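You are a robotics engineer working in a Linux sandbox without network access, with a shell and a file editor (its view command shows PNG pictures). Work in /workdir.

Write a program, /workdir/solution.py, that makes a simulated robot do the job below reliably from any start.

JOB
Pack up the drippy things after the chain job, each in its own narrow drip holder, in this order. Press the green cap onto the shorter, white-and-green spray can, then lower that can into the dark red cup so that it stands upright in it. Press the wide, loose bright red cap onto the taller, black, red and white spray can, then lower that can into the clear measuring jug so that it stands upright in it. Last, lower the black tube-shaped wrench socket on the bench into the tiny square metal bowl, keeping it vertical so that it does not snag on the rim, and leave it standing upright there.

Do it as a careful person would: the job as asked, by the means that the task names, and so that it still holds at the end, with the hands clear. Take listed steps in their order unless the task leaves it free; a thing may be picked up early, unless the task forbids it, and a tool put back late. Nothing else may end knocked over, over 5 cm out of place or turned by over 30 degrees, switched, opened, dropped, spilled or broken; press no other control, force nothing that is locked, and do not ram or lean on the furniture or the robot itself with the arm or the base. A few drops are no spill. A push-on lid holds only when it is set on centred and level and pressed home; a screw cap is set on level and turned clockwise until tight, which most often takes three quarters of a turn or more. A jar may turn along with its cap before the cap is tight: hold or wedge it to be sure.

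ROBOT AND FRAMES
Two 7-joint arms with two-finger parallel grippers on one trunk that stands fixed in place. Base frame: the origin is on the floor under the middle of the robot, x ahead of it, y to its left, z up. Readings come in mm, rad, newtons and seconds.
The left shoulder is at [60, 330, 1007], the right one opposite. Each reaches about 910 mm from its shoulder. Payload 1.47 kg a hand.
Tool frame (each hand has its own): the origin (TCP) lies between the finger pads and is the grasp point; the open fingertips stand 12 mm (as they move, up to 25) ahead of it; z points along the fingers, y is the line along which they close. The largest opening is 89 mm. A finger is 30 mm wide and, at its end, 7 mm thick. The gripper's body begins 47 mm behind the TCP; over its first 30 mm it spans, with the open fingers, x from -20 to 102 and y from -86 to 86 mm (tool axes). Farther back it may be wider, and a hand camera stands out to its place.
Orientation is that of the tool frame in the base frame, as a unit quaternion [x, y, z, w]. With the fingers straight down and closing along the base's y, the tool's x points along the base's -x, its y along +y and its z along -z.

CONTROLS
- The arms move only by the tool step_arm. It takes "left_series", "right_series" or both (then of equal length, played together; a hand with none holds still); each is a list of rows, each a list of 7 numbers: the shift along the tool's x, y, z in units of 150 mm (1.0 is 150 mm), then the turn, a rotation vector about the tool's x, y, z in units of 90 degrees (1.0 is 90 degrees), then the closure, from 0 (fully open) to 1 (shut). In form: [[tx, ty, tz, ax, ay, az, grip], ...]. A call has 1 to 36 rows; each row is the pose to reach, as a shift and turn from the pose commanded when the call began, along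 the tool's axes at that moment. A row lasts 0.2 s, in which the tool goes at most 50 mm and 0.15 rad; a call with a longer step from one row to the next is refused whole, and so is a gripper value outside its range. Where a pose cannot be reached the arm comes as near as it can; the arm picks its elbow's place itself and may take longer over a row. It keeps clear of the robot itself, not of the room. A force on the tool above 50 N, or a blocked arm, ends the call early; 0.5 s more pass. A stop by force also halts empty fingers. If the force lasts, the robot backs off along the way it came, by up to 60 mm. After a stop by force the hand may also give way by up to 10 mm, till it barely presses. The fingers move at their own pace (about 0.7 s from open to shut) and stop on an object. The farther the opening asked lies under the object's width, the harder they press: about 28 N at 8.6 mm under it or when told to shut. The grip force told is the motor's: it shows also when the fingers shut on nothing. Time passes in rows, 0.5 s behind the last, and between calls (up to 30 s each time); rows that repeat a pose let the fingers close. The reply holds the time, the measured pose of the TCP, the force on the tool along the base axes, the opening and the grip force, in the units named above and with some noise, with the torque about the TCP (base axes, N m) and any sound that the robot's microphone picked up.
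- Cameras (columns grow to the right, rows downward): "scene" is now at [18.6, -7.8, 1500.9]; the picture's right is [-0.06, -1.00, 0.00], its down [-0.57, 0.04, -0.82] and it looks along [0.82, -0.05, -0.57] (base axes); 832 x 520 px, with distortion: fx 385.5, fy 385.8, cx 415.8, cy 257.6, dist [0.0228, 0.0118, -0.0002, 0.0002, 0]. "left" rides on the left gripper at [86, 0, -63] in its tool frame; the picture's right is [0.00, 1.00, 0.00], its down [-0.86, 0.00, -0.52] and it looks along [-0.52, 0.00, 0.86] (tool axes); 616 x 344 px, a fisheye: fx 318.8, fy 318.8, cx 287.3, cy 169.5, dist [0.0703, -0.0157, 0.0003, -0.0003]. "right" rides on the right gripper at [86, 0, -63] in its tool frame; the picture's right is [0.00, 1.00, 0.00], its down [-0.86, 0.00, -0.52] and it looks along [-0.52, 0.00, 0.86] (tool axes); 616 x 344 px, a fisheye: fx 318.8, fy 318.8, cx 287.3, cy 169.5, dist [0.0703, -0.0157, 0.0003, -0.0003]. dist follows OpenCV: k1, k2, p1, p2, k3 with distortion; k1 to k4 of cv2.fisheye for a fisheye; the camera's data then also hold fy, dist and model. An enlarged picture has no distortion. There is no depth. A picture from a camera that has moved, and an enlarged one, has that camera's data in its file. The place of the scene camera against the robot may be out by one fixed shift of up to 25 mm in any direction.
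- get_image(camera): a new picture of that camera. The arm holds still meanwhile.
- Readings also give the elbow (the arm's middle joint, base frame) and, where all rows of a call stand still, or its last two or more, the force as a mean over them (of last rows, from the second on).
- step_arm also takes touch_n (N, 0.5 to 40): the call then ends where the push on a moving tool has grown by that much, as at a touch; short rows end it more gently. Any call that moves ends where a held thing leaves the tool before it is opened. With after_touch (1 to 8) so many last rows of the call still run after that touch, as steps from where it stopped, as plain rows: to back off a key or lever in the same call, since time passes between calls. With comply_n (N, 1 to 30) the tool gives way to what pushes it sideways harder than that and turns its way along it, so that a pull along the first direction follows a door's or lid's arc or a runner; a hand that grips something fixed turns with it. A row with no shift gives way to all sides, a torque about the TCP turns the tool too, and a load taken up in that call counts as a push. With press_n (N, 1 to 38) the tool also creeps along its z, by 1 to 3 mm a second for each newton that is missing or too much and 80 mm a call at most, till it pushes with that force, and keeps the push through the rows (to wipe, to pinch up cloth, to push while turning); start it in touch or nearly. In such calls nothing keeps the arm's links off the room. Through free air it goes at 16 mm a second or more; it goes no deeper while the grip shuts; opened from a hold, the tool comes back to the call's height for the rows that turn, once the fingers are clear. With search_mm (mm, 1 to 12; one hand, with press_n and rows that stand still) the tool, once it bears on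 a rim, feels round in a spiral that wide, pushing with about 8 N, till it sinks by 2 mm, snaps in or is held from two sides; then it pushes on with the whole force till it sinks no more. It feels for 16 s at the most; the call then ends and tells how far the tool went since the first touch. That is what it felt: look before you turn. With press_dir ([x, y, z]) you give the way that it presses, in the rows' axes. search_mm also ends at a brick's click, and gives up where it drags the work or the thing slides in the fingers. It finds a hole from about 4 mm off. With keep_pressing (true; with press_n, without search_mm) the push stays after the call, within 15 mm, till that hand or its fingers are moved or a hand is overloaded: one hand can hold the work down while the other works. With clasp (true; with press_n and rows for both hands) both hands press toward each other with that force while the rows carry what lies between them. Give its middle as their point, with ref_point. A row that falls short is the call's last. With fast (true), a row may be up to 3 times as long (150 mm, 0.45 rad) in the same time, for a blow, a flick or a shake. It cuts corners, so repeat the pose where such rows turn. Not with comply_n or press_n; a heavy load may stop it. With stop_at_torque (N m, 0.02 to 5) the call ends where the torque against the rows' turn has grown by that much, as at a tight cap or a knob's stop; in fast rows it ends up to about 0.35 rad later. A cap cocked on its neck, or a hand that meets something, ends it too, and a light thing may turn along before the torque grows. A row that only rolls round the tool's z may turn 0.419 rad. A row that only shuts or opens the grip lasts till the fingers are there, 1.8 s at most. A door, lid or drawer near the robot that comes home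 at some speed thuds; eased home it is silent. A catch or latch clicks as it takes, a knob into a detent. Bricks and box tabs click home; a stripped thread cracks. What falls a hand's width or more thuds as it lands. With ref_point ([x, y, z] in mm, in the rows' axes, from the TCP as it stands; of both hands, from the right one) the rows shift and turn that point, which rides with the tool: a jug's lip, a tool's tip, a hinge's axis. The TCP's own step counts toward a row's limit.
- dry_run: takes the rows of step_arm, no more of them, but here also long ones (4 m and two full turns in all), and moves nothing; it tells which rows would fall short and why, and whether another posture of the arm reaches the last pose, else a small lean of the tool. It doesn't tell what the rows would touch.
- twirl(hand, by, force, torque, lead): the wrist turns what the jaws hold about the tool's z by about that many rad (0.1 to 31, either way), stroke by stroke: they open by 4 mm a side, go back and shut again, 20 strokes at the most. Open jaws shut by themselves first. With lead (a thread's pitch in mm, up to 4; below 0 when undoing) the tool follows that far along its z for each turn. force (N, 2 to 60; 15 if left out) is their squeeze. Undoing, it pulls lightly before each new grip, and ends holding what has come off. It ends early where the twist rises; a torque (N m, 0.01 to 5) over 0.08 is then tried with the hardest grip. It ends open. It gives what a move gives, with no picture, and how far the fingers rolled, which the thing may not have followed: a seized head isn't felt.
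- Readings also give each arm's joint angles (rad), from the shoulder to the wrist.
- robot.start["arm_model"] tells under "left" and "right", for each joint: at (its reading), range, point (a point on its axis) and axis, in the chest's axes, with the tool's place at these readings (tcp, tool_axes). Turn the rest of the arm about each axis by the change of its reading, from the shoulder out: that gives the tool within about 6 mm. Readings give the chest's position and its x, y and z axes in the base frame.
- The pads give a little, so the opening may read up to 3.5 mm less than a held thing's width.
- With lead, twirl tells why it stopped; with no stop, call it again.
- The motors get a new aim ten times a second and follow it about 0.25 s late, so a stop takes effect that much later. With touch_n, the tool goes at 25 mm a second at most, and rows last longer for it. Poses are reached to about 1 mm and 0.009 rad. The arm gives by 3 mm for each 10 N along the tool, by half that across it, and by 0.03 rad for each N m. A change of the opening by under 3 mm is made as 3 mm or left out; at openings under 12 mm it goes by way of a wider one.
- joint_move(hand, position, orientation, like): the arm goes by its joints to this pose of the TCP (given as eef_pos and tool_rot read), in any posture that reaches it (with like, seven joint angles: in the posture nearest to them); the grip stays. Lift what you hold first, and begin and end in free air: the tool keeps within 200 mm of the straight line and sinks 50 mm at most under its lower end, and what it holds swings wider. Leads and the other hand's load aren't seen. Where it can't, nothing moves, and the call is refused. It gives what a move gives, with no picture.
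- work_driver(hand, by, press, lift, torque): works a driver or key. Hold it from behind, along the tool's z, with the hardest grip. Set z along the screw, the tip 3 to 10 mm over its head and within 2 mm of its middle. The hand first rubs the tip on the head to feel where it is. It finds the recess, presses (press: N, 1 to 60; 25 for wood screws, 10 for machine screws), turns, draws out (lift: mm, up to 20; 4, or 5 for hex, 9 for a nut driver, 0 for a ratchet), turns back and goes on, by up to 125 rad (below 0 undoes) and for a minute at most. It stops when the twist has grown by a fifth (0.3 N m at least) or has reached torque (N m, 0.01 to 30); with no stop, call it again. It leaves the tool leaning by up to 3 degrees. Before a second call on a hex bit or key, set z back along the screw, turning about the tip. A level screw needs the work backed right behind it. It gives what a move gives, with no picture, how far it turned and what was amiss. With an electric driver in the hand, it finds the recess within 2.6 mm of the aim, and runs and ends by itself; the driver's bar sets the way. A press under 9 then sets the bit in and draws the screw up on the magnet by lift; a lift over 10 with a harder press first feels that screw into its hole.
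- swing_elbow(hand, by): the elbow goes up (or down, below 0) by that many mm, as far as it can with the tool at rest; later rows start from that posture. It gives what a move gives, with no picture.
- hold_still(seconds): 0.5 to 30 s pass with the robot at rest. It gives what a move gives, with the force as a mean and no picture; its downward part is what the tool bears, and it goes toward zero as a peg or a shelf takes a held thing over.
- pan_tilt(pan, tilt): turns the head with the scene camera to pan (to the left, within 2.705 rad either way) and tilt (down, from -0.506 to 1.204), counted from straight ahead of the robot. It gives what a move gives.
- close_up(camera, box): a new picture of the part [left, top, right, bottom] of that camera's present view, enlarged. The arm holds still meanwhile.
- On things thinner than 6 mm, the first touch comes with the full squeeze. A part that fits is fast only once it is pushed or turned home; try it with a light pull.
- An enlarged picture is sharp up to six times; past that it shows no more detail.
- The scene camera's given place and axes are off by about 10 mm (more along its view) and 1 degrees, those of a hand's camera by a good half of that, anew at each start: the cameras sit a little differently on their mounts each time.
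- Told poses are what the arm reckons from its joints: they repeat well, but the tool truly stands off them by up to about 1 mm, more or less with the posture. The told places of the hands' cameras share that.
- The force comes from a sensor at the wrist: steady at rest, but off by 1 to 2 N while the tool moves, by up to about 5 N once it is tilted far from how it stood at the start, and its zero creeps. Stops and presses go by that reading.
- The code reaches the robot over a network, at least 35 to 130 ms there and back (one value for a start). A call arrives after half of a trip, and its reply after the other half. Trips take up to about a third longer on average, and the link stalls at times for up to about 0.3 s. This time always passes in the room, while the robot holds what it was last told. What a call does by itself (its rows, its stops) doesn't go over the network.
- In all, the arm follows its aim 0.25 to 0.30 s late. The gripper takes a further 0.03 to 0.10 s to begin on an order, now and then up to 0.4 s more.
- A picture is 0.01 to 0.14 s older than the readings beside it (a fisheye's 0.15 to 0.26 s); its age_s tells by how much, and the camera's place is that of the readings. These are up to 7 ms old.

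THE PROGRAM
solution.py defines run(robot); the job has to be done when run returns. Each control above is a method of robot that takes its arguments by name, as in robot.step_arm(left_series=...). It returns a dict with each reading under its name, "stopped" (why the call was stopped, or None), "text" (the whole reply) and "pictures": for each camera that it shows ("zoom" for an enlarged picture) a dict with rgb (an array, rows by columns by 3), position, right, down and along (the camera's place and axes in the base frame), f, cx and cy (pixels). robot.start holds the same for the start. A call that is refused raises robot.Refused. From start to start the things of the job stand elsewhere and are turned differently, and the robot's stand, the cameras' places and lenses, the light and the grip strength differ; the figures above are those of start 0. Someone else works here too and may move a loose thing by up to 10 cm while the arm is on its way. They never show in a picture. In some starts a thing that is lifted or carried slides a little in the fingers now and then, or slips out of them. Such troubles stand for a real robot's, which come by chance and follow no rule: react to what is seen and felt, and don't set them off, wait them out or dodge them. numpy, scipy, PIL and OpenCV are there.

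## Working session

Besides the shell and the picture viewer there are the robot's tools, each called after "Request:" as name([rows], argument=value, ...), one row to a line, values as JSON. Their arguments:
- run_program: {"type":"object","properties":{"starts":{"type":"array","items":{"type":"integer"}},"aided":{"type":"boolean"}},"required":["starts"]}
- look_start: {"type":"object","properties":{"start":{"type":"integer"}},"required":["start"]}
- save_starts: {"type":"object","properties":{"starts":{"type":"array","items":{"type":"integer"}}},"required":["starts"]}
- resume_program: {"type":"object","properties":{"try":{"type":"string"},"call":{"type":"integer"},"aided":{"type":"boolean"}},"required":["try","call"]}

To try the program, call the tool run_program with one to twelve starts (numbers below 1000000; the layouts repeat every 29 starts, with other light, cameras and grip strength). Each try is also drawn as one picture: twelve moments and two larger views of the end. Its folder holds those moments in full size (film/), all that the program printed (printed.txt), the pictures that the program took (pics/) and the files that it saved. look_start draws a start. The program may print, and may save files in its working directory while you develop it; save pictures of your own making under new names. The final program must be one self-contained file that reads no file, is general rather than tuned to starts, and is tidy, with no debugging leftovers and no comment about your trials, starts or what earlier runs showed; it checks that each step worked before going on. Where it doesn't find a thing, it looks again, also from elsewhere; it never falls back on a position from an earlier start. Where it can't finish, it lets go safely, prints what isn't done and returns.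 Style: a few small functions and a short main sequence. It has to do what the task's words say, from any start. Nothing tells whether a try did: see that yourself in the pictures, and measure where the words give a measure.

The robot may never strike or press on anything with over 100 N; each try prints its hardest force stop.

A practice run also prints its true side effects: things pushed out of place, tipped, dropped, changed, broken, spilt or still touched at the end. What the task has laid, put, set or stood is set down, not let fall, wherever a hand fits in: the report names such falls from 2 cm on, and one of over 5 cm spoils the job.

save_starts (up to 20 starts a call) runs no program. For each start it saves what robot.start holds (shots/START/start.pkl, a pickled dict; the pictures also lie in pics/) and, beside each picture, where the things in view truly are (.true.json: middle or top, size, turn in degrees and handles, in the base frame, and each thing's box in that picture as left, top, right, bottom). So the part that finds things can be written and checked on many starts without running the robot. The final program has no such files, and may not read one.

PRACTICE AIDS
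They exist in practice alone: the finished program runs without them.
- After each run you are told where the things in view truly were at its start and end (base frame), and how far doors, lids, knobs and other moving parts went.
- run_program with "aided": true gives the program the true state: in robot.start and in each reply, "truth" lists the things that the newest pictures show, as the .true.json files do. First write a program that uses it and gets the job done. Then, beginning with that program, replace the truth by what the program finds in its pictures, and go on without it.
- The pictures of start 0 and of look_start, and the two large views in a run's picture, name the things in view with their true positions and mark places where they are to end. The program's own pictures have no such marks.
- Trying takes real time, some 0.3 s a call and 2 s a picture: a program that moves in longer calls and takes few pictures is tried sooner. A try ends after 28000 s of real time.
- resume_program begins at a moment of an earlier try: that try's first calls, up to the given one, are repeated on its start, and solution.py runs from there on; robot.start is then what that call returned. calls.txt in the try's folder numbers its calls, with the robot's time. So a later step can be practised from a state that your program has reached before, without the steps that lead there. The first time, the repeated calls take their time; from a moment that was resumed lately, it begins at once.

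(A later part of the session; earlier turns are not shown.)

Request:
run_program(starts=[22,14,218,212,215,205,103,116,220,3,7,18], aided=true)

```text
start 22: the program ran to its end; ended at 318 s after 237 calls; force stops 0; side effects: none; picture: runs/037_start22/film.png
truly, at the start (base frame, mm): chain lube can middle [611.0, 383.0, 901.0], turned 173.0 degrees; dark red parts cup middle [882.0, 85.0, 843.0], turned 177.0 degrees; spray can middle [649.0, -529.0, 909.0], turned -21.0 degrees; measuring jug middle [566.0, -176.0, 892.0], turned -105.0 degrees; extra-large impact socket middle [720.0, -27.0, 840.0], turned 78.0 degrees; float bowl middle [650.0, 81.0, 832.0], turned 87.0 degrees
truly, at the end (base frame, mm): chain lube can middle [882.0, 86.0, 905.0], turned 142.0 degrees; dark red parts cup middle [882.0, 85.0, 843.0], turned 177.0 degrees; spray can middle [571.0, -162.0, 913.0], turned 19.0 degrees; measuring jug middle [566.0, -176.0, 892.0], turned -105.0 degrees; extra-large impact socket middle [650.0, 81.0, 844.0], turned 87.0 degrees; float bowl middle [650.0, 81.0, 832.0], turned 87.0 degrees
truly, parts that move: left workbench drawer slides from 0 (shut) to 545 (open) mm: 0 at the start, 0 to 0 on the way, 0 at the end; right workbench drawer slides from 0 (shut) to 545 (open) mm: 0 at the start, 0 to 0 on the way, 0 at the end; degreaser spray trigger turns from 0 (shut) to 20 (open) degrees: -0 at the start, -0 to -0 on the way, -0 at the end

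start 14: the program ran to its end; ended at 345 s after 249 calls; force stops 0; side effects: none; picture: runs/037_start14/film.png
truly, at the start (base frame, mm): chain lube can middle [637.0, 202.0, 901.0], turned -46.0 degrees; dark red parts cup middle [809.0, 11.0, 843.0], turned -7.0 degrees; spray can middle [725.0, -323.0, 909.0], turned -131.0 degrees; measuring jug middle [552.0, -241.0, 892.0], turned 93.0 degrees; extra-large impact socket middle [485.0, 95.0, 840.0], turned 14.0 degrees; float bowl middle [526.0, 32.0, 832.0], turned -44.0 degrees
truly, at the end (base frame, mm): chain lube can middle [810.0, 11.0, 905.0], turned -46.0 degrees; dark red parts cup middle [809.0, 11.0, 843.0], turned -7.0 degrees; spray can middle [555.0, -253.0, 913.0], turned -121.0 degrees; measuring jug middle [552.0, -241.0, 892.0], turned 93.0 degrees; extra-large impact socket middle [528.0, 31.0, 844.0], turned 18.0 degrees; float bowl middle [526.0, 32.0, 832.0], turned -44.0 degrees; lid middle [555.0, -253.0, 997.0], turned -11.0 degrees
truly, parts that move: left workbench drawer slides from 0 (shut) to 545 (open) mm: 0 at the start, 0 to 0 on the way, 0 at the end; right workbench drawer slides from 0 (shut) to 545 (open) mm: 0 at the start, 0 to 0 on the way, 0 at the end

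start 218: the program ran to its end; ended at 379 s after 273 calls; force stops 0; side effects: none; picture: runs/037_start218/film.png
truly, at the start (base frame, mm): chain lube can middle [502.0, 258.0, 901.0], turned 54.0 degrees; dark red parts cup middle [784.0, 11.0, 843.0], turned -91.0 degrees; spray can middle [720.0, -232.0, 909.0], turned 38.0 degrees; measuring jug middle [586.0, -229.0, 892.0], turned 95.0 degrees; extra-large impact socket middle [553.0, 109.0, 840.0], turned 12.0 degrees; float bowl middle [648.0, 143.0, 832.0], turned 82.0 degrees
truly, at the end (base frame, mm): chain lube can middle [785.0, 12.0, 905.0], turned 18.0 degrees; dark red parts cup middle [784.0, 11.0, 843.0], turned -91.0 degrees; spray can middle [587.0, -244.0, 913.0], turned 39.0 degrees; measuring jug middle [586.0, -229.0, 892.0], turned 95.0 degrees; extra-large impact socket middle [648.0, 143.0, 844.0], turned 13.0 degrees; float bowl middle [648.0, 143.0, 832.0], turned 82.0 degrees; lid middle [587.0, -244.0, 997.0], turned -49.0 degrees
truly, parts that move: right workbench drawer slides from 0 (shut) to 545 (open) mm: 0 at the start, 0 to 0 on the way, 0 at the end; left workbench drawer slides from 0 (shut) to 545 (open) mm: 0 at the start, 0 to 0 on the way, 0 at the end
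the short can has not come along

start 212: the program ran to its end; ended at 329 s after 249 calls; force stops 0; side effects: none; picture: runs/037_start212/film.png
truly, at the start (base frame, mm): chain lube can middle [630.0, 215.0, 901.0], turned -79.0 degrees; dark red parts cup middle [769.0, 90.0, 843.0], turned 176.0 degrees; spray can middle [558.0, -502.0, 909.0], turned -134.0 degrees; measuring jug middle [587.0, -155.0, 892.0], turned 162.0 degrees; extra-large impact socket middle [508.0, 323.0, 840.0], turned 12.0 degrees; float bowl middle [646.0, 1.0, 832.0], turned -93.0 degrees
truly, at the end (base frame, mm): chain lube can middle [770.0, 90.0, 905.0], turned -85.0 degrees; dark red parts cup middle [769.0, 90.0, 843.0], turned 176.0 degrees; spray can middle [601.0, -160.0, 913.0], turned -94.0 degrees; measuring jug middle [587.0, -155.0, 892.0], turned 162.0 degrees; extra-large impact socket middle [645.0, 1.0, 844.0], turned -17.0 degrees; float bowl middle [646.0, 1.0, 832.0], turned -93.0 degrees
truly, parts that move: left workbench drawer slides from 0 (shut) to 545 (open) mm: 0 at the start, 0 to 0 on the way, 0 at the end; right workbench drawer slides from 0 (shut) to 545 (open) mm: 0 at the start, 0 to 0 on the way, 0 at the end

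start 215: the program ran to its end; ended at 438 s after 291 calls; force stops 0; side effects: lubricant can/cap on the floor; picture: runs/037_start215/film.png
truly, at the start (base frame, mm): chain lube can middle [535.0, 277.0, 901.0], turned 2.0 degrees; dark red parts cup middle [672.0, 98.0, 843.0], turned -25.0 degrees; spray can middle [599.0, -440.0, 909.0], turned -73.0 degrees; measuring jug middle [586.0, -86.0, 892.0], turned -2.0 degrees; extra-large impact socket middle [573.0, 192.0, 840.0], turned 152.0 degrees; float bowl middle [493.0, 126.0, 832.0], turned 72.0 degrees
truly, at the end (base frame, mm): chain lube can middle [535.0, 277.0, 901.0], turned 2.0 degrees; dark red parts cup middle [672.0, 98.0, 843.0], turned -25.0 degrees; spray can middle [599.0, -440.0, 909.0], turned -73.0 degrees; measuring jug middle [586.0, -86.0, 892.0], turned -2.0 degrees; extra-large impact socket middle [573.0, 192.0, 840.0], turned 152.0 degrees; float bowl middle [493.0, 126.0, 832.0], turned 72.0 degrees
truly, parts that move: right workbench drawer slides from 0 (shut) to 545 (open) mm: 0 at the start, 0 to 0 on the way, 0 at the end; left workbench drawer slides from 0 (shut) to 545 (open) mm: 0 at the start, 0 to 0 on the way, 0 at the end
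the green cap has left the fingers
the green cap is not found
the green cap is not found
the green cap is not found
the green cap is not found
the green cap is not found
the green cap is not found
not done: green cap to short can
not done: short can to cup
not done: red cap to tall can
not done: tall can to jug
not done: socket to bowl

start 205: the program ran to its end; ended at 340 s after 251 calls; force stops 0; side effects: none; picture: runs/037_start205/film.png
truly, at the start (base frame, mm): chain lube can middle [678.0, 142.0, 901.0], turned 93.0 degrees; dark red parts cup middle [838.0, 90.0, 843.0], turned 134.0 degrees; spray can middle [639.0, -520.0, 909.0], turned 51.0 degrees; measuring jug middle [567.0, -153.0, 892.0], turned -20.0 degrees; extra-large impact socket middle [502.0, 112.0, 840.0], turned 66.0 degrees; float bowl middle [695.0, 59.0, 832.0], turned -31.0 degrees
truly, at the end (base frame, mm): chain lube can middle [839.0, 90.0, 905.0], turned 97.0 degrees; dark red parts cup middle [838.0, 90.0, 843.0], turned 134.0 degrees; spray can middle [554.0, -148.0, 913.0], turned 91.0 degrees; measuring jug middle [567.0, -153.0, 892.0], turned -20.0 degrees; extra-large impact socket middle [695.0, 59.0, 844.0], turned 76.0 degrees; float bowl middle [695.0, 59.0, 832.0], turned -31.0 degrees
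truly, parts that move: right workbench drawer slides from 0 (shut) to 545 (open) mm: 0 at the start, 0 to 0 on the way, 0 at the end; left workbench drawer slides from 0 (shut) to 545 (open) mm: 0 at the start, 0 to 0 on the way, 0 at the end

start 103: the program ran to its end; ended at 463 s after 322 calls; force stops 0; side effects: none; picture: runs/037_start103/film.png
truly, at the start (base frame, mm): chain lube can middle [530.0, 232.0, 901.0], turned -127.0 degrees; dark red parts cup middle [812.0, 97.0, 843.0], turned -149.0 degrees; spray can middle [674.0, -277.0, 909.0], turned -91.0 degrees; measuring jug middle [636.0, 10.0, 892.0], turned 84.0 degrees; extra-large impact socket middle [657.0, 147.0, 840.0], turned 9.0 degrees; float bowl middle [526.0, -164.0, 832.0], turned -143.0 degrees
truly, at the end (base frame, mm): chain lube can middle [813.0, 98.0, 905.0], turned -177.0 degrees; dark red parts cup middle [812.0, 98.0, 843.0], turned -132.0 degrees; spray can middle [635.0, -5.0, 913.0], turned -60.0 degrees; measuring jug middle [636.0, 10.0, 892.0], turned 84.0 degrees; extra-large impact socket middle [526.0, -164.0, 844.0], turned 39.0 degrees; float bowl middle [526.0, -164.0, 832.0], turned -143.0 degrees
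truly, parts that move: right workbench drawer slides from 0 (shut) to 545 (open) mm: 0 at the start, 0 to 0 on the way, 0 at the end; left workbench drawer slides from 0 (shut) to 545 (open) mm: 0 at the start, 0 to 0 on the way, 0 at the end
the cup is not where it was

start 116: the program ran to its end; ended at 314 s after 229 calls; force stops 0; side effects: none; picture: runs/037_start116/film.png
truly, at the start (base frame, mm): chain lube can middle [652.0, 153.0, 901.0], turned 60.0 degrees; dark red parts cup middle [795.0, 74.0, 843.0], turned -77.0 degrees; spray can middle [671.0, -512.0, 909.0], turned -25.0 degrees; measuring jug middle [601.0, -143.0, 892.0], turned -105.0 degrees; extra-large impact socket middle [563.0, 190.0, 840.0], turned -53.0 degrees; float bowl middle [651.0, 15.0, 832.0], turned 157.0 degrees
truly, at the end (base frame, mm): chain lube can middle [798.0, 74.0, 905.0], turned 61.0 degrees; dark red parts cup middle [795.0, 74.0, 843.0], turned -76.0 degrees; spray can middle [607.0, -129.0, 913.0], turned 16.0 degrees; measuring jug middle [601.0, -143.0, 892.0], turned -105.0 degrees; extra-large impact socket middle [651.0, 15.0, 844.0], turned -69.0 degrees; float bowl middle [651.0, 15.0, 832.0], turned 157.0 degrees
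truly, parts that move: right workbench drawer slides from 0 (shut) to 545 (open) mm: 0 at the start, 0 to 0 on the way, 0 at the end; left workbench drawer slides from 0 (shut) to 545 (open) mm: 0 at the start, 0 to 0 on the way, 0 at the end
no free way

start 220: the program ran to its end; ended at 336 s after 246 calls; force stops 0; side effects: none; picture: runs/037_start220/film.png
truly, at the start (base frame, mm): chain lube can middle [683.0, 305.0, 901.0], turned -33.0 degrees; dark red parts cup middle [801.0, 143.0, 843.0], turned -144.0 degrees; spray can middle [697.0, -207.0, 909.0], turned 80.0 degrees; measuring jug middle [637.0, -53.0, 892.0], turned 170.0 degrees; extra-large impact socket middle [594.0, 234.0, 840.0], turned -47.0 degrees; float bowl middle [620.0, 65.0, 832.0], turned -76.0 degrees
truly, at the end (base frame, mm): chain lube can middle [802.0, 143.0, 905.0], turned -39.0 degrees; dark red parts cup middle [801.0, 143.0, 843.0], turned -144.0 degrees; spray can middle [651.0, -54.0, 913.0], turned 100.0 degrees; measuring jug middle [637.0, -53.0, 892.0], turned 170.0 degrees; extra-large impact socket middle [619.0, 66.0, 844.0], turned -67.0 degrees; float bowl middle [620.0, 65.0, 832.0], turned -76.0 degrees
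truly, parts that move: left workbench drawer slides from 0 (shut) to 545 (open) mm: 0 at the start, 0 to 0 on the way, 0 at the end; right workbench drawer slides from 0 (shut) to 545 (open) mm: 0 at the start, 0 to 0 on the way, 0 at the end

start 3: the program ran to its end; ended at 330 s after 246 calls; force stops 0; side effects: none; picture: runs/037_start3/film.png
truly, at the start (base frame, mm): chain lube can middle [669.0, 206.0, 901.0], turned -76.0 degrees; dark red parts cup middle [882.0, 78.0, 843.0], turned 148.0 degrees; spray can middle [594.0, -176.0, 909.0], turned -139.0 degrees; measuring jug middle [662.0, 68.0, 892.0], turned -9.0 degrees; extra-large impact socket middle [586.0, -37.0, 840.0], turned 94.0 degrees; float bowl middle [748.0, -195.0, 832.0], turned -11.0 degrees
truly, at the end (base frame, mm): chain lube can middle [882.0, 79.0, 905.0], turned -99.0 degrees; dark red parts cup middle [882.0, 78.0, 843.0], turned 148.0 degrees; spray can middle [650.0, 70.0, 913.0], turned -119.0 degrees; measuring jug middle [662.0, 68.0, 892.0], turned -9.0 degrees; extra-large impact socket middle [748.0, -194.0, 844.0], turned 78.0 degrees; float bowl middle [748.0, -195.0, 832.0], turned -11.0 degrees
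truly, parts that move: left workbench drawer slides from 0 (shut) to 545 (open) mm: 0 at the start, 0 to 0 on the way, 0 at the end; right workbench drawer slides from 0 (shut) to 545 (open) mm: 0 at the start, 0 to 0 on the way, 0 at the end

start 7: the program ran to its end; ended at 564 s after 397 calls; force stops 0; side effects: lubricant can/cap on the floor; picture: runs/037_start7/film.png
truly, at the start (base frame, mm): chain lube can middle [580.0, 201.0, 901.0], turned 146.0 degrees; dark red parts cup middle [872.0, 112.0, 843.0], turned -82.0 degrees; spray can middle [622.0, -210.0, 909.0], turned -122.0 degrees; measuring jug middle [704.0, -45.0, 892.0], turned 0.0 degrees; extra-large impact socket middle [560.0, 391.0, 840.0], turned 64.0 degrees; float bowl middle [563.0, 81.0, 832.0], turned -77.0 degrees
truly, at the end (base frame, mm): chain lube can middle [580.0, 201.0, 901.0], turned 146.0 degrees; dark red parts cup middle [872.0, 112.0, 843.0], turned -82.0 degrees; spray can middle [622.0, -210.0, 909.0], turned -122.0 degrees; measuring jug middle [704.0, -45.0, 892.0], turned 0.0 degrees; extra-large impact socket middle [560.0, 391.0, 840.0], turned 64.0 degrees; float bowl middle [563.0, 81.0, 832.0], turned -77.0 degrees
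truly, parts that move: left workbench drawer slides from 0 (shut) to 545 (open) mm: 0 at the start, 0 to 0 on the way, 0 at the end
the green cap has left the fingers
the green cap has left the fingers
the green cap has left the fingers
the green cap is not found
the green cap is not found
the green cap is not found
the green cap is not found
the green cap is not found
the green cap is not found
not done: green cap to short can
not done: short can to cup
not done: red cap to tall can
not done: tall can to jug
not done: socket to bowl

start 18: the program ran to its end; ended at 360 s after 254 calls; force stops 0; side effects: none; picture: runs/037_start18/film.png
truly, at the start (base frame, mm): chain lube can middle [506.0, 320.0, 901.0], turned -148.0 degrees; dark red parts cup middle [841.0, 176.0, 843.0], turned -166.0 degrees; spray can middle [633.0, -168.0, 909.0], turned 169.0 degrees; measuring jug middle [543.0, 10.0, 892.0], turned -115.0 degrees; extra-large impact socket middle [572.0, 179.0, 840.0], turned -108.0 degrees; float bowl middle [722.0, 117.0, 832.0], turned -125.0 degrees
truly, at the end (base frame, mm): chain lube can middle [843.0, 176.0, 905.0], turned 161.0 degrees; dark red parts cup middle [841.0, 176.0, 843.0], turned -166.0 degrees; spray can middle [552.0, 25.0, 913.0], turned 180.0 degrees; measuring jug middle [543.0, 10.0, 892.0], turned -114.0 degrees; extra-large impact socket middle [723.0, 118.0, 844.0], turned -108.0 degrees; float bowl middle [722.0, 117.0, 832.0], turned -125.0 degrees
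truly, parts that move: right workbench drawer slides from 0 (shut) to 545 (open) mm: 0 at the start, 0 to 0 on the way, 0 at the end; left workbench drawer slides from 0 (shut) to 545 (open) mm: 0 at the start, 0 to 0 on the way, 0 at the end
```

```bash
cd /workdir && cp -r src src_v6 && ls runs | tail -30 && wc -l src/* && cat runs/037_start215/log.txt | head -150
```

```text
034_start116
034_start14
034_start205
034_start212
034_start215
034_start216
034_start218
034_start22
034_start220
034_start5
035_start0
035_start18
035_start212
035_start7
036_start0
036_start18
036_start3
036_start7
037_start103
037_start116
037_start14
037_start18
037_start205
037_start212
037_start215
037_start218
037_start22
037_start220
037_start3
037_start7
   87 src/a_head.py
  149 src/b_things.py
  228 src/c_vision.py
  186 src/d_robot.py
  186 src/e_find.py
  258 src/f_plan.py
  292 src/g_skills.py
 1386 total
[37] find tall can  ([598.8, -440.4, 820.0], 0.0) [0.17, 0.03, -0.01, -0.01] err [-0.2, -0.4, 0.5] truetilt 0
[37] find short can  ([534.9, 276.5, 820.0], 0.0) [0.18, 0.01, -0.01, -0.01] err [-0.1, -0.5, 0.0] truetilt 0
[37] find green cap  ([600.3, 399.7, 820.0], 0.0) [0.22] err [0.3, -0.3, 0.0] truetilt 0
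[37] glow green cap 0.54
[37] find red cap  ([590.4, -321.1, 820.0], 0.0) [0.25] err [0.4, -1.1, -0.5] truetilt 0
[37] glow red cap 0.35
[37] glow red cap 0.34
[37] find cup  ([672.0, 97.6, 820.0], 0.0) [0.21] err [0.0, -0.4, -0.5] truetilt 0
[37] find socket  ([573.3, 191.5, 820.0], 0.0) [0.26, 0.29, 0.29, 0.01] err [0.3, -0.5, 0.0] truetilt 0
[37] find bowl  ([493.4, 124.9, 820.0], 0.0) [0.18, 0.19, 0.07, 0.01] err [0.4, -1.1, 0.0] truetilt 0
[37] find jug  ([571.3, -86.7, 820.0], 0.0) [0.16, 0.16, 0.16, 0.13] err [-0.2, -1.2, 0.5] truetilt 0 yawerr 1
[38] plan green cap [599.9, 399.6, 849.7] left lean 23.0 yaw 10.0
[43] find green cap  ([600.1, 399.4, 820.0], 0.0) [0.32] err [0.1, -0.6, 0.0] truetilt 0
[47] find green cap  ([600.0, 399.2, 820.0], 0.0) [0.29] err [0.0, -0.8, 0.0] truetilt 0
[53] hold green cap [0.17, 0.17, 0.16, 0.16] grip [-0.8, -0.1, 29.5] tilt 0.0 err [-0.2, -1.1, 0.4] truetilt 0
[53] weight green cap 0.1
[54] seat green cap [534.9, 276.5, 950.0] up 1.0 lean 23.0 yaw -10.2
[55] step_arm t 100.0 left [545.3, 355.1, 1020.0] F [-0.5, 0.3, -0.3] gap 0.0   the held thing left the tool; the commanded pose is now the thud []
[56] step_arm t 101.4 left [545.1, 355.1, 1020.2] F [-0.5, 0.4, -0.1] gap 81.2   thud, thud []
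[56] TROUBLE the green cap has left the fingers
[90] find tall can  ([598.7, -440.2, 820.0], 0.0) [0.19] err [-0.3, -0.2, 0.5] truetilt 0
[90] find short can  ([534.9, 276.5, 820.0], 0.0) [0.16] err [-0.1, -0.5, 0.0] truetilt 0
[90] find green cap MISSING ([546.2, 355.1, 820.0], 0.0) [-0.04, 0.09, 0.09, 0.09] err [108.2, -18.9, 3.0] truetilt 174 axis [0.0, 0.0, 1.0]
[90] find red cap  ([590.4, -321.0, 820.0], 0.0) [0.25] err [0.4, -1.0, -0.5] truetilt 0
[90] glow red cap 0.36
[90] find cup  ([672.1, 97.6, 820.0], 0.0) [0.22] err [0.1, -0.4, -0.5] truetilt 0
[90] find socket  ([573.3, 191.5, 820.0], 0.0) [0.3] err [0.3, -0.5, 0.0] truetilt 0
[90] find bowl  ([493.4, 125.3, 820.0], 0.0) [0.16] err [0.4, -0.7, 0.0] truetilt 0
[90] find jug  ([571.3, -86.7, 820.0], 0.0) [0.15] err [-0.3, -1.2, 0.5] truetilt 0 yawerr 1
[90] TROUBLE the green cap is not found
[124] find tall can  ([598.7, -440.3, 820.0], 0.0) [0.15] err [-0.3, -0.3, 0.5] truetilt 0
[124] find short can  ([534.9, 276.5, 820.0], 0.0) [0.17] err [-0.1, -0.5, 0.0] truetilt 0
[124] find green cap MISSING ([546.2, 355.1, 820.0], 0.0) [-0.06, 0.03, 0.03, 0.03] err [108.2, -18.9, 3.0] truetilt 174 axis [0.0, 0.0, 1.0]
[124] find red cap  ([590.5, -321.0, 820.0], 0.0) [0.23] err [0.5, -1.0, -0.5] truetilt 0
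[124] glow red cap 0.36
[124] find cup  ([672.0, 97.5, 820.0], 0.0) [0.2] err [-0.0, -0.5, -0.5] truetilt 0
[124] find socket  ([573.3, 191.6, 820.0], 0.0) [0.27] err [0.3, -0.4, 0.0] truetilt 0
[124] find bowl  ([493.4, 125.1, 820.0], 0.0) [0.16] err [0.4, -0.9, 0.0] truetilt 0
[124] find jug  ([571.2, -86.7, 820.0], 0.0) [0.18] err [-0.3, -1.2, 0.5] truetilt 0 yawerr 1
[124] TROUBLE the green cap is not found
[157] find tall can  ([598.7, -440.2, 820.0], 0.0) [0.17] err [-0.3, -0.2, 0.5] truetilt 0
[157] find short can  ([534.9, 276.4, 820.0], 0.0) [0.18] err [-0.1, -0.6, 0.0] truetilt 0
[157] find green cap MISSING ([546.2, 355.1, 820.0], 0.0) [-0.06, 0.09, 0.09, 0.09] err [108.2, -18.9, 3.0] truetilt 174 axis [0.0, 0.0, 1.0]
[157] find red cap  ([590.5, -321.1, 820.0], 0.0) [0.23] err [0.5, -1.1, -0.5] truetilt 0
[157] glow red cap 0.36
[157] find cup  ([672.0, 97.6, 820.0], 0.0) [0.2] err [-0.0, -0.4, -0.5] truetilt 0
[157] find socket  ([573.3, 191.5, 820.0], 0.0) [0.29] err [0.3, -0.5, 0.0] truetilt 0
[157] find bowl  ([493.3, 125.0, 820.0], 0.0) [0.18] err [0.3, -1.0, 0.0] truetilt 0
[157] find jug  ([571.2, -86.7, 820.0], 0.0) [0.16] err [-0.3, -1.2, 0.5] truetilt 0 yawerr 1
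[157] TROUBLE the green cap is not found
[191] find tall can  ([598.6, -440.1, 820.0], 0.0) [0.2] err [-0.4, -0.1, 0.5] truetilt 0
[191] find short can  ([534.9, 276.5, 820.0], 0.0) [0.16] err [-0.1, -0.5, 0.0] truetilt 0
[191] find green cap MISSING ([546.2, 355.1, 820.0], 0.0) [-0.04, 0.1, 0.1, 0.1] err [108.2, -18.9, 3.0] truetilt 174 axis [0.0, 0.0, 1.0]
[191] find red cap  ([590.4, -321.0, 820.0], 0.0) [0.25] err [0.4, -1.0, -0.5] truetilt 0
[191] glow red cap 0.36
[191] find cup  ([672.1, 97.5, 820.0], 0.0) [0.22] err [0.1, -0.5, -0.5] truetilt 0
[191] find socket  ([573.3, 191.5, 820.0], 0.0) [0.29] err [0.3, -0.5, 0.0] truetilt 0
[191] find bowl  ([493.3, 125.2, 820.0], 0.0) [0.16] err [0.3, -0.8, 0.0] truetilt 0
[191] find jug  ([571.2, -86.7, 820.0], 0.0) [0.15] err [-0.4, -1.2, 0.5] truetilt 0 yawerr 1
[191] TROUBLE the green cap is not found
[224] find tall can  ([598.7, -440.2, 820.0], 0.0) [0.15] err [-0.3, -0.2, 0.5] truetilt 0
[224] find short can  ([535.0, 276.5, 820.0], 0.0) [0.17] err [-0.0, -0.5, 0.0] truetilt 0
[224] find green cap MISSING ([546.2, 355.1, 820.0], 0.0) [-0.06, 0.03, 0.03, 0.03] err [108.2, -18.9, 3.0] truetilt 174 axis [0.0, 0.0, 1.0]
[224] find red cap  ([590.5, -321.0, 820.0], 0.0) [0.23] err [0.5, -1.0, -0.5] truetilt 0
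[224] glow red cap 0.36
[224] find cup  ([672.0, 97.5, 820.0], 0.0) [0.2] err [-0.0, -0.5, -0.5] truetilt 0
[224] find socket  ([573.3, 191.5, 820.0], 0.0) [0.27] err [0.3, -0.5, 0.0] truetilt 0
[224] find bowl  ([493.4, 125.1, 820.0], 0.0) [0.16] err [0.4, -0.9, 0.0] truetilt 0
[224] find jug  ([571.0, -86.7, 820.0], 0.0) [0.17] err [-0.5, -1.2, 0.5] truetilt 0 yawerr 1
[224] TROUBLE the green cap is not found
[257] find tall can  ([598.8, -440.2, 820.0], 0.0) [0.18] err [-0.2, -0.2, 0.5] truetilt 0
[257] find short can  ([534.9, 276.4, 820.0], 0.0) [0.18] err [-0.1, -0.6, 0.0] truetilt 0
[257] find green cap MISSING ([546.2, 355.1, 820.0], 0.0) [-0.06, 0.09, 0.09, 0.08] err [108.2, -18.9, 3.0] truetilt 174 axis [0.0, 0.0, 1.0]
[257] find red cap  ([590.5, -321.0, 820.0], 0.0) [0.24] err [0.5, -1.0, -0.5] truetilt 0
[257] glow red cap 0.37
[257] find cup  ([672.0, 97.5, 820.0], 0.0) [0.2] err [-0.0, -0.5, -0.5] truetilt 0
[257] find socket  ([573.3, 191.5, 820.0], 0.0) [0.29] err [0.3, -0.5, 0.0] truetilt 0
[257] find bowl  ([493.4, 125.0, 820.0], 0.0) [0.18] err [0.4, -1.0, 0.0] truetilt 0
[257] find jug  ([571.1, -86.7, 820.0], 0.0) [0.16] err [-0.4, -1.2, 0.5] truetilt 0 yawerr 1
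[257] TROUBLE the green cap is not found
[290] find tall can  ([598.7, -440.1, 820.0], 0.0) [0.2] err [-0.3, -0.1, 0.5] truetilt 0
[290] find short can  ([535.0, 276.5, 820.0], 0.0) [0.16] err [-0.0, -0.5, 0.0] truetilt 0
[290] find green cap MISSING ([546.2, 355.1, 820.0], 0.0) [-0.04, 0.09, 0.09, 0.09] err [108.2, -18.9, 3.0] truetilt 174 axis [0.0, 0.0, 1.0]
[290] find red cap  ([590.4, -321.0, 820.0], 0.0) [0.25] err [0.4, -1.0, -0.5] truetilt 0
[290] glow red cap 0.36
[290] find cup  ([672.2, 97.6, 820.0], 0.0) [0.22] err [0.2, -0.4, -0.5] truetilt 0
[290] find socket  ([573.3, 191.5, 820.0], 0.0) [0.29] err [0.3, -0.5, 0.0] truetilt 0
[290] find bowl  ([493.4, 125.2, 820.0], 0.0) [0.16] err [0.4, -0.8, 0.0] truetilt 0
[290] find jug  ([571.2, -86.7, 820.0], 0.0) [0.15] err [-0.3, -1.2, 0.5] truetilt 0 yawerr 1
[291] cpu 81
```

```bash
cd /workdir && cat src/g_skills.py
```

```text
# ---------------------------------------------------------------- handling

def travel(rig, *goals, onward=()):
    """Go to the first goal that can be reached, or as low over it as keeps clear of everything."""
    for goal in goals:
        way = way_to(rig, goal, *onward)
        if way:
            rig.glide(*way)
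            return rig.align(way[-1], within=3)
    rig.balk("no free way")


def park(rig):
    """Go home, or where no straight way leads there, just up; then take the home posture by the joints."""
    try:
        if distance(rig.tool(), home_pose(rig.hand))[0] > 20:
            travel(rig, home_pose(rig.hand))
    except Trouble:
        rig.move(raised(rig.tool(), BENCH + 350 - rig.tool()[2, 3]))
    swing_home(rig, rig.hand)


def swing_home(rig, hand):
    home = home_pose(hand)
    rig.call("joint_move", hand=hand, position=list(home[:3, 3]), like=HOME_JOINTS,
             orientation=list(Rotation.from_matrix(home[:3, :3]).as_quat()))


def look_over(rig, tool, thing, above_middle=0):
    """Draw back from a pose till the hand's camera has the thing by that angle over its middle, and look.
    It goes aside instead where the arm cannot, or where a thing held from the side fills the view."""
    offset = apply(tool, (86, 0, -63)) - (thing.top if thing.upright else thing.middle)
    heading = np.cross(UP, tool[:3, 1])
    slant = np.arctan2(tool[:3, 2] @ heading, -tool[2, 2]) + np.radians(above_middle - 31)
    back = np.clip(offset @ heading + offset[2] * np.tan(slant), 0, 200) * heading
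    offsets = [(1, 0), (0.7, 0), (0.4, 70), (0.4, -70), (0, 80), (0, -80), (0, 0)]
    if rig.held and by_waist(rig.held, rig.tool()):
        offsets = [(share, aside * SIDES[rig.hand]) for aside in (-140, 170) for share in (0.3, 0)] + offsets
    travel(rig, *[pose(aside * tool[:3, 1] - share * back) @ tool for share, aside in offsets], onward=[tool])
    look(rig, thing)


def grasp(rig, thing, take):
    """Close the fingers on a thing, with the planned pose corrected by two looks; tell the empty hand's force."""
    planned, rig.aim = thing.middle, take
    rig.open(open_gap(thing))
    look_over(rig, raised(take, 80), thing)
    travel(rig, pose(thing.middle - planned) @ take)
    look(rig, thing)
    take, empty = pose(thing.middle - planned) @ take, rig.force()
    rig.align(raised(take, rig.tool()[2, 3] - take[2, 3]), within=2)
    if rig.move(take, step=10, touch_n=4):
        rig.balk(f"the hand met something beside the {thing.name}")
    rig.align(take)
    rig.open(0)
    if abs(rig.gap() - 2 * thing.radius) > 4:
        rig.open(open_gap(thing))
        rig.balk(f"the {thing.name} is not between the fingers")
    rig.held, rig.in_hand, rig.taken_from = thing, np.linalg.inv(rig.tool()) @ thing.pose, replace(thing)
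    rig.retrying = False
    return empty


def pick(rig, thing, hand, take):
    """Take a thing, lift it till it hangs free, and make sure that it has come along and is held deep enough."""
    rig.hand = hand
    empty = grasp(rig, thing, take)
    take, deep = rig.tool(), np.linalg.inv(rig.in_hand)
    rig.in_hand[1, 3] -= (rig.in_hand @ np.r_[deep[2, 3] * UP, 1])[1]
    rig.glide(raised(take, 22 + 2 * apart(take[:3, 3], thing.middle)), step=20)
    look(rig, thing)
    weightless = thing.parts and (empty - rig.force())[2] < 1.2
    if weightless or distance(deep, np.linalg.inv(rig.in_hand))[0] > 0.4 * (thing.height - thing.grip):
        rig.move(take, step=5, touch_n=4)
        rig.popped |= bool(weightless) and distance(rig.tool(), take)[0] < 10
        let_go(rig, rig.taken_from.pose)
        raise Trouble(f"the {thing.name} has not come along")


def lower(rig, seat, slack=8):
    """Go straight down till the held thing touches its seat; tell its pose there."""
    start, put = rig.tool(), seating_pose(rig.in_hand, seat)
    rig.snapped = False
    touched = rig.move(raised(put, slack), step=10, touch_n=4) or rig.move(raised(put, -slack - 4), step=2.5, touch_n=3)
    if not touched or rig.tool()[2, 3] - put[2, 3] > slack + 1:
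        rig.glide(start, step=15)
        rig.balk(f"the {rig.held.name} has not come down on its seat")
    return put @ rig.in_hand


def let_go(rig, resting):
    """Open the fingers; the thing stays below them, as high and turned as in the resting pose."""
    rig.held.pose = pose((rig.held.pose - resting)[:3, 3] * (1, 1, 0)) @ resting
    rig.release()


def set_down(rig, near, within=np.inf):
    """Put the held thing on a free place, upright if the arm can do that."""
    for seats in free_seats(rig, rig.held, near, within):
        seat = plan_seat(rig, seats)
        if seat is not None:
            travel(rig, seating_pose(rig.in_hand, seat))
            look(rig, rig.held)
            rig.align(raised(seating_pose(rig.in_hand, seat), CLUTTER), within=2)
            return let_go(rig, lower(rig, seat, CLUTTER))
    raise Trouble(f"no free place for the {rig.held.name}")


def relocate(rig, thing, near, within=np.inf):
    """Stand a fallen or awkwardly placed thing on a free place, or else lay it so that the next try can."""
    for seats in free_seats(rig, thing, near, within):
        plan = plan_grasp(rig, thing, seats)
        if plan:
            pick(rig, thing, *plan)
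            return set_down(rig, near, within)
    rig.vain_tries += 1
    raise Trouble(f"no way to take the {thing.name}")


def bring(rig, thing, target, floor):
    """Carry a thing upright over the target and lower it till its foot rests `floor` over the target's."""
    if rig.held is not thing:
        plan = plan_grasp(rig, thing, seats_on(target, floor), target)
        if not plan:
            relocate(rig, thing, target.foot, max(350, 0.7 * apart(thing.foot, target.foot)))
            raise Trouble(f"the {thing.name} had to be moved first")
        pick(rig, thing, *plan)
    seat, planned, depth = plan_seat(rig, seats_on(target, floor), target), target.foot.copy(), target.height - floor
    if seat is None:
        rig.failed.append(rig.aim)
        set_down(rig, target.foot)
        raise Trouble(f"the {thing.name} has to be taken anew")

    def put(height):
        return seating_pose(rig.in_hand, pose(target.foot - planned + height * UP) @ seat)

    look_over(rig, put(depth + MARGIN), target, 14)
    travel(rig, put(0))
    look(rig, target)
    rig.align(put(depth + 8))
    return lower(rig, pose(target.foot - planned) @ seat)


def push(rig, force, free):
    """Push down with a force, giving way sideways; `free` is the force read in free air."""
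    sideways = 0.6 * (rig.force() - free) * (1, 1, 0)
    return rig.call("step_arm", **rig.rows([pose(sideways) @ rig.tool()] * 5), press_n=force,
                    press_dir=list(-rig.tool()[2, :3]))["stopped"]


def push_till_snap(rig, forces):
    free = rig.force() * (1, 1, 0)
    for force in forces:
        if rig.snapped or push(rig, force, free):
            break
    push(rig, 1.5, free)


def press_with_fingertips(rig, cap):
    look_over(rig, raised(rig.tool(), 80), cap)
    rig.open(0)
    touch = plan_press(rig, cap)
    travel(rig, touch)
    rig.align(raised(touch, 8))
    if not rig.move(raised(touch, -6), step=3, touch_n=3):
        raise Trouble(f"the {cap.name} is not on its can")
    push_till_snap(rig, range(8, 39, 5))


def put_on_cap(rig, cap, can, seam):
    """Seat the cap with what force the grip can bear; if that does not snap it on, press on its top."""
    if not stands_on(rig, cap, can, seam):
        seated = bring(rig, cap, can, seam)
        push_till_snap(rig, range(4, 21, 4))
        let_go(rig, seated)
        can.pose[:2, 3] = cap.foot[:2]
    if not rig.snapped:
        press_with_fingertips(rig, cap)
    if not rig.snapped:
        raise Trouble(f"the {cap.name} has not snapped on")
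    rig.things[can.name] = capped(can, rig.things.pop(cap.name), seam)


def slide_back(rig, holder):
    """Draw a holder that a falling thing has knocked away back to its place, by the thing that is held in it."""
    shift, start = plan_slide(rig, holder, -rig.knocks.pop(holder)), raised(rig.tool(), 2)
    play = shift / (np.linalg.norm(shift) + 1) * (holder.profile[0][1] - rig.held.radius - 2)
    rig.move(start, pose(shift + play) @ start, step=5, touch_n=5)
    rig.move(pose(-play) @ rig.tool(), pose(-play - 6 * UP) @ rig.tool(), step=3, touch_n=3)
    holder.pose = pose((rig.tool() - start)[:3, 3] * (1, 1, 0)) @ holder.pose


def stand_in(rig, thing, holder, floor):
    resting = bring(rig, thing, holder, floor)
    if np.linalg.norm(rig.knocks.get(holder, 0)) > 35:
        slide_back(rig, holder)
    let_go(rig, resting)
    look_over(rig, raised(rig.tool(), 80), thing)


# ---------------------------------------------------------------- the job

ROUNDS, VAIN_TRIES = 25, 6


def stands_on(rig, thing, target, floor):
    if thing is rig.held or thing.missing or target.missing:
        return False
    return (apart(thing.foot, target.foot) < target.radius - thing.radius + 5 and thing.upright
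            and abs(thing.foot[2] - target.foot[2] - floor) < 8)


def open_steps(rig):
    """The steps that do not hold yet, that of the held thing first. A cap that is on is part of its can."""
    steps = [(rig.things[name], rig.things[target], floor)
             for name, (target, floor) in SEATS.items() if name in rig.things]
    return sorted([step for step in steps if step[0].is_cap or not stands_on(rig, *step)],
                  key=lambda step: step[0] is not rig.held)


def get_ready(rig):
    for hand in SIDES:
        swing_home(rig, hand)
    rig.call("pan_tilt", pan=0, tilt=0.8)
    rig.overview = rig.picture("scene")


def any_missing(rig):
    return any(thing.missing for thing in rig.things.values())


def take_stock(rig):
    """See where everything is now; search with the hands' cameras too for what is missing.
    A thing stays in the hand for one more try only."""
    if not rig.overview:
        get_ready(rig)
    retrying, rig.retrying = rig.retrying, not rig.retrying
    if retrying or not rig.held or not rig.taken_from.upright:
        clear_hands(rig)
    if rig.held or not any_missing(rig):
        find_all(rig, bench_pictures(rig), within=130)
    if any_missing(rig):
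        clear_hands(rig)
        survey(rig)
    while rig.before_fall:
        holder, place = rig.before_fall.popitem()
        rig.knocks[holder] = rig.knocks.get(holder, 0) + (holder.foot - place) * (1, 1, 0)


def clear_hands(rig):
    if rig.held:
        set_down(rig, rig.held.foot)
    park(rig)


def leave_here(rig):
    """The last way to free the hand: straight down till the held thing bears on something."""
    if rig.held:
        rig.move(raised(rig.tool(), BENCH - rig.tool()[2, 3]), step=5, touch_n=4)
        let_go(rig, rig.held.pose)
        park(rig)


def do_step(rig, thing, target, floor):
    for needed in (target, thing):
        if needed.missing:
            rig.vain_tries += 1
            raise Trouble(f"the {needed.name} is not found")
        if needed is not rig.held and not needed.upright:
            clear_hands(rig)
            return relocate(rig, needed, target.foot)
    skill = put_on_cap if thing.is_cap else stand_in
    skill(rig, thing, target, floor)


def run(robot):
    rig = Rig(robot)
    for _ in range(ROUNDS):
        try:
            take_stock(rig)
            if not open_steps(rig) or rig.vain_tries >= VAIN_TRIES:
                break
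            do_step(rig, *open_steps(rig)[0])
        except (Trouble, ValueError, cv2.error) as trouble:
            print(trouble)
    for way_out in (clear_hands, leave_here):
        try:
            way_out(rig)
        except Trouble as trouble:
            print(trouble)
    for thing, target, _ in open_steps(rig):
        print(f"not done: {thing.name} to {target.name}")
```

```bash
cd /workdir && grep -v "find " runs/037_start7/log.txt | head -60; grep "green cap" runs/037_start7/log.txt | head -40; ls runs/037_start7 runs/037_start215; cat runs/037_start215/calls.txt | sed -n 36,60p | cut -c1-220
```

```text
[37] glow green cap 0.61
[37] glow red cap 0.4
[37] glow red cap 0.4
[38] plan green cap [649.7, 400.5, 850.2] left lean 30.0 yaw 10.0
[53] hold green cap [0.17, 0.17, 0.16, 0.14] grip [-0.1, 0.1, 30.2] tilt 0.1 err [-0.9, 0.2, 0.6] truetilt 0
[53] weight green cap 0.2
[54] seat green cap [579.8, 201.2, 950.0] up 1.0 lean 29.8 yaw -9.7
[55] step_arm t 93.7 left [609.0, 347.3, 938.3] F [-0.2, 0.1, -0.2] gap 0.0   the held thing left the tool; the commanded pose is now the  []
[56] TROUBLE the green cap has left the fingers
[90] glow green cap -0.18
[90] glow red cap 0.41
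[90] glow red cap 0.4
[91] NOPLAN green cap 351
[92] plan green cap [751.5, 385.4, 849.9] left lean 45.0 yaw -0.0
[107] hold green cap [0.06, 0.06, 0.05, 0.05] grip [-0.6, -0.1, 15.8] tilt 179.7 err [0.1, 0.1, -0.5] truetilt 180 axis [-0.0, -0.0, -1.0]
[107] weight green cap 0.2
[107] NOSEAT 351
[108] seat green cap [600.0, 572.8, 852.7] up 0.0 lean -44.7 yaw 90.1
[109] step_arm t 176.0 left [690.4, 451.4, 904.6] F [-0.6, -0.3, -0.4] gap 0.0   the held thing left the tool; the commanded pose is now the  []
[110] TROUBLE the green cap has left the fingers
[144] glow green cap -0.25
[144] glow red cap 0.41
[144] glow red cap 0.42
[145] NOPLAN green cap 312
[146] plan green cap [663.0, 400.5, 849.1] left lean 53.0 yaw -90.0
[161] hold green cap [0.12, 0.12, 0.11, 0.07] grip [0.0, -1.2, 16.0] tilt 179.6 err [0.1, 0.5, -0.7] truetilt 180 axis [-0.0, -0.0, -1.0]
[161] weight green cap 0.1
[161] NOSEAT 312
[162] seat green cap [600.0, 572.8, 852.7] up 0.0 lean -37.0 yaw 90.0
[163] step_arm t 262.9 left [625.1, 491.7, 908.7] F [-0.7, 0.2, -0.4] gap 0.0   the held thing left the tool; the commanded pose is now the thud []
[164] step_arm t 264.3 left [624.7, 491.5, 908.6] F [-0.6, 0.1, -0.3] gap 81.6   thud []
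[164] TROUBLE the green cap has left the fingers
[198] glow red cap 0.41
[198] glow red cap 0.41
[198] TROUBLE the green cap is not found
[231] glow red cap 0.41
[231] glow red cap 0.4
[231] TROUBLE the green cap is not found
[264] glow red cap 0.41
[264] glow red cap 0.4
[264] TROUBLE the green cap is not found
[297] glow red cap 0.41
[297] glow red cap 0.41
[297] TROUBLE the green cap is not found
[330] glow red cap 0.42
[330] glow red cap 0.4
[330] TROUBLE the green cap is not found
[363] glow red cap 0.41
[363] glow red cap 0.41
[363] TROUBLE the green cap is not found
[396] glow red cap 0.4
[396] glow red cap 0.4
[397] cpu 103
[37] find green cap  ([650.2, 400.6, 820.0], 0.0) [0.2] err [0.2, 0.6, 0.0] truetilt 0
[37] glow green cap 0.61
[38] plan green cap [649.7, 400.5, 850.2] left lean 30.0 yaw 10.0
[43] find green cap  ([650.0, 400.3, 820.0], 0.0) [0.3] err [-0.0, 0.3, 0.0] truetilt 0
[47] find green cap  ([649.8, 400.1, 820.0], 0.0) [0.25] err [-0.2, 0.1, 0.0] truetilt 0
[53] hold green cap [0.17, 0.17, 0.16, 0.14] grip [-0.1, 0.1, 30.2] tilt 0.1 err [-0.9, 0.2, 0.6] truetilt 0
[53] weight green cap 0.2
[54] seat green cap [579.8, 201.2, 950.0] up 1.0 lean 29.8 yaw -9.7
[56] TROUBLE the green cap has left the fingers
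[90] find green cap  ([752.2, 385.4, 820.0], 0.0) [-0.04, 0.16, 0.07, 0.06] err [1.2, 1.4, 0.0] truetilt 180 axis [0.0, 0.0, 1.0]
[90] glow green cap -0.18
[91] NOPLAN green cap 351
[92] plan green cap [751.5, 385.4, 849.9] left lean 45.0 yaw -0.0
[97] find green cap  ([751.5, 384.8, 865.5], 179.9) [0.14] err [0.5, 0.8, -0.5] truetilt 180 axis [-0.0, -0.0, -1.0]
[101] find green cap  ([751.1, 384.5, 865.6], 179.7) [0.14] err [-0.0, 0.5, -0.4] truetilt 180 axis [-0.0, -0.0, -1.0]
[107] hold green cap [0.06, 0.06, 0.05, 0.05] grip [-0.6, -0.1, 15.8] tilt 179.7 err [0.1, 0.1, -0.5] truetilt 180 axis [-0.0, -0.0, -1.0]
[107] weight green cap 0.2
[108] seat green cap [600.0, 572.8, 852.7] up 0.0 lean -44.7 yaw 90.1
[110] TROUBLE the green cap has left the fingers
[144] find green cap  ([663.0, 399.7, 820.0], 0.0) [-0.04, 0.22, 0.08, 0.07] err [-88.0, 15.7, -24.0] truetilt 180 axis [0.0, 0.0, 1.0]
[144] glow green cap -0.25
[145] NOPLAN green cap 312
[146] plan green cap [663.0, 400.5, 849.1] left lean 53.0 yaw -90.0
[151] find green cap  ([662.3, 398.9, 865.3], 179.9) [0.17] err [-88.7, 14.9, -24.7] truetilt 180 axis [-0.0, 0.0, -1.0]
[155] find green cap  ([662.0, 398.5, 865.2], 179.9) [0.14] err [-89.1, 14.5, -24.8] truetilt 180 axis [-0.0, -0.0, -1.0]
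[161] hold green cap [0.12, 0.12, 0.11, 0.07] grip [0.0, -1.2, 16.0] tilt 179.6 err [0.1, 0.5, -0.7] truetilt 180 axis [-0.0, -0.0, -1.0]
[161] weight green cap 0.1
[162] seat green cap [600.0, 572.8, 852.7] up 0.0 lean -37.0 yaw 90.0
[164] TROUBLE the green cap has left the fingers
[198] find green cap MISSING ([621.3, 487.0, 820.0], 0.0) [-0.05, 0.03, 0.03, 0.03] err [-40.7, 89.0, -23.0] truetilt 180 axis [0.0, 0.0, 1.0]
[198] TROUBLE the green cap is not found
[231] find green cap MISSING ([621.3, 487.0, 820.0], 0.0) [-0.05, 0.04, 0.04, 0.04] err [-40.7, 89.0, -23.0] truetilt 180 axis [0.0, 0.0, 1.0]
[231] TROUBLE the green cap is not found
[264] find green cap MISSING ([621.3, 487.0, 820.0], 0.0) [-0.04, 0.03, 0.03, 0.03] err [-40.7, 89.0, -23.0] truetilt 180 axis [0.0, 0.0, 1.0]
[264] TROUBLE the green cap is not found
[297] find green cap MISSING ([621.3, 487.0, 820.0], 0.0) [-0.05, 0.04, 0.04, 0.03] err [-40.7, 89.0, -23.0] truetilt 180 axis [0.0, 0.0, 1.0]
[297] TROUBLE the green cap is not found
[330] find green cap MISSING ([621.3, 487.0, 820.0], 0.0) [-0.05, 0.04, 0.04, 0.04] err [-40.7, 89.0, -23.0] truetilt 180 axis [0.0, 0.0, 1.0]
[330] TROUBLE the green cap is not found
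[363] find green cap MISSING ([621.3, 487.0, 820.0], 0.0) [-0.04, 0.04, 0.04, 0.03] err [-40.7, 89.0, -23.0] truetilt 180 axis [0.0, 0.0, 1.0]
runs/037_start215:
calls.txt
film
film.png
log.txt
pics
printed.txt
rec.pkl
solution.py

runs/037_start7:
calls.txt
film
film.png
log.txt
pics
printed.txt
rec.pkl
solution.py
36 48.3 s step_arm
37 49.4 s joint_move
38 79.5 s dry_run
39 80.6 s step_arm
40 84.8 s step_arm
41 85.9 s hold_still
42 86.0 s get_image
43 86.2 s close_up
44 88.8 s step_arm
45 89.9 s hold_still
46 90.0 s get_image
47 90.2 s close_up
48 93.0 s step_arm
49 94.5 s step_arm
50 95.6 s step_arm
51 96.8 s hold_still
52 96.9 s get_image
53 97.0 s close_up
54 97.7 s dry_run
55 100.0 s step_arm
56 101.4 s step_arm
57 105.2 s step_arm
58 106.1 s joint_move
59 106.9 s joint_move
60 107.1 s close_up
```

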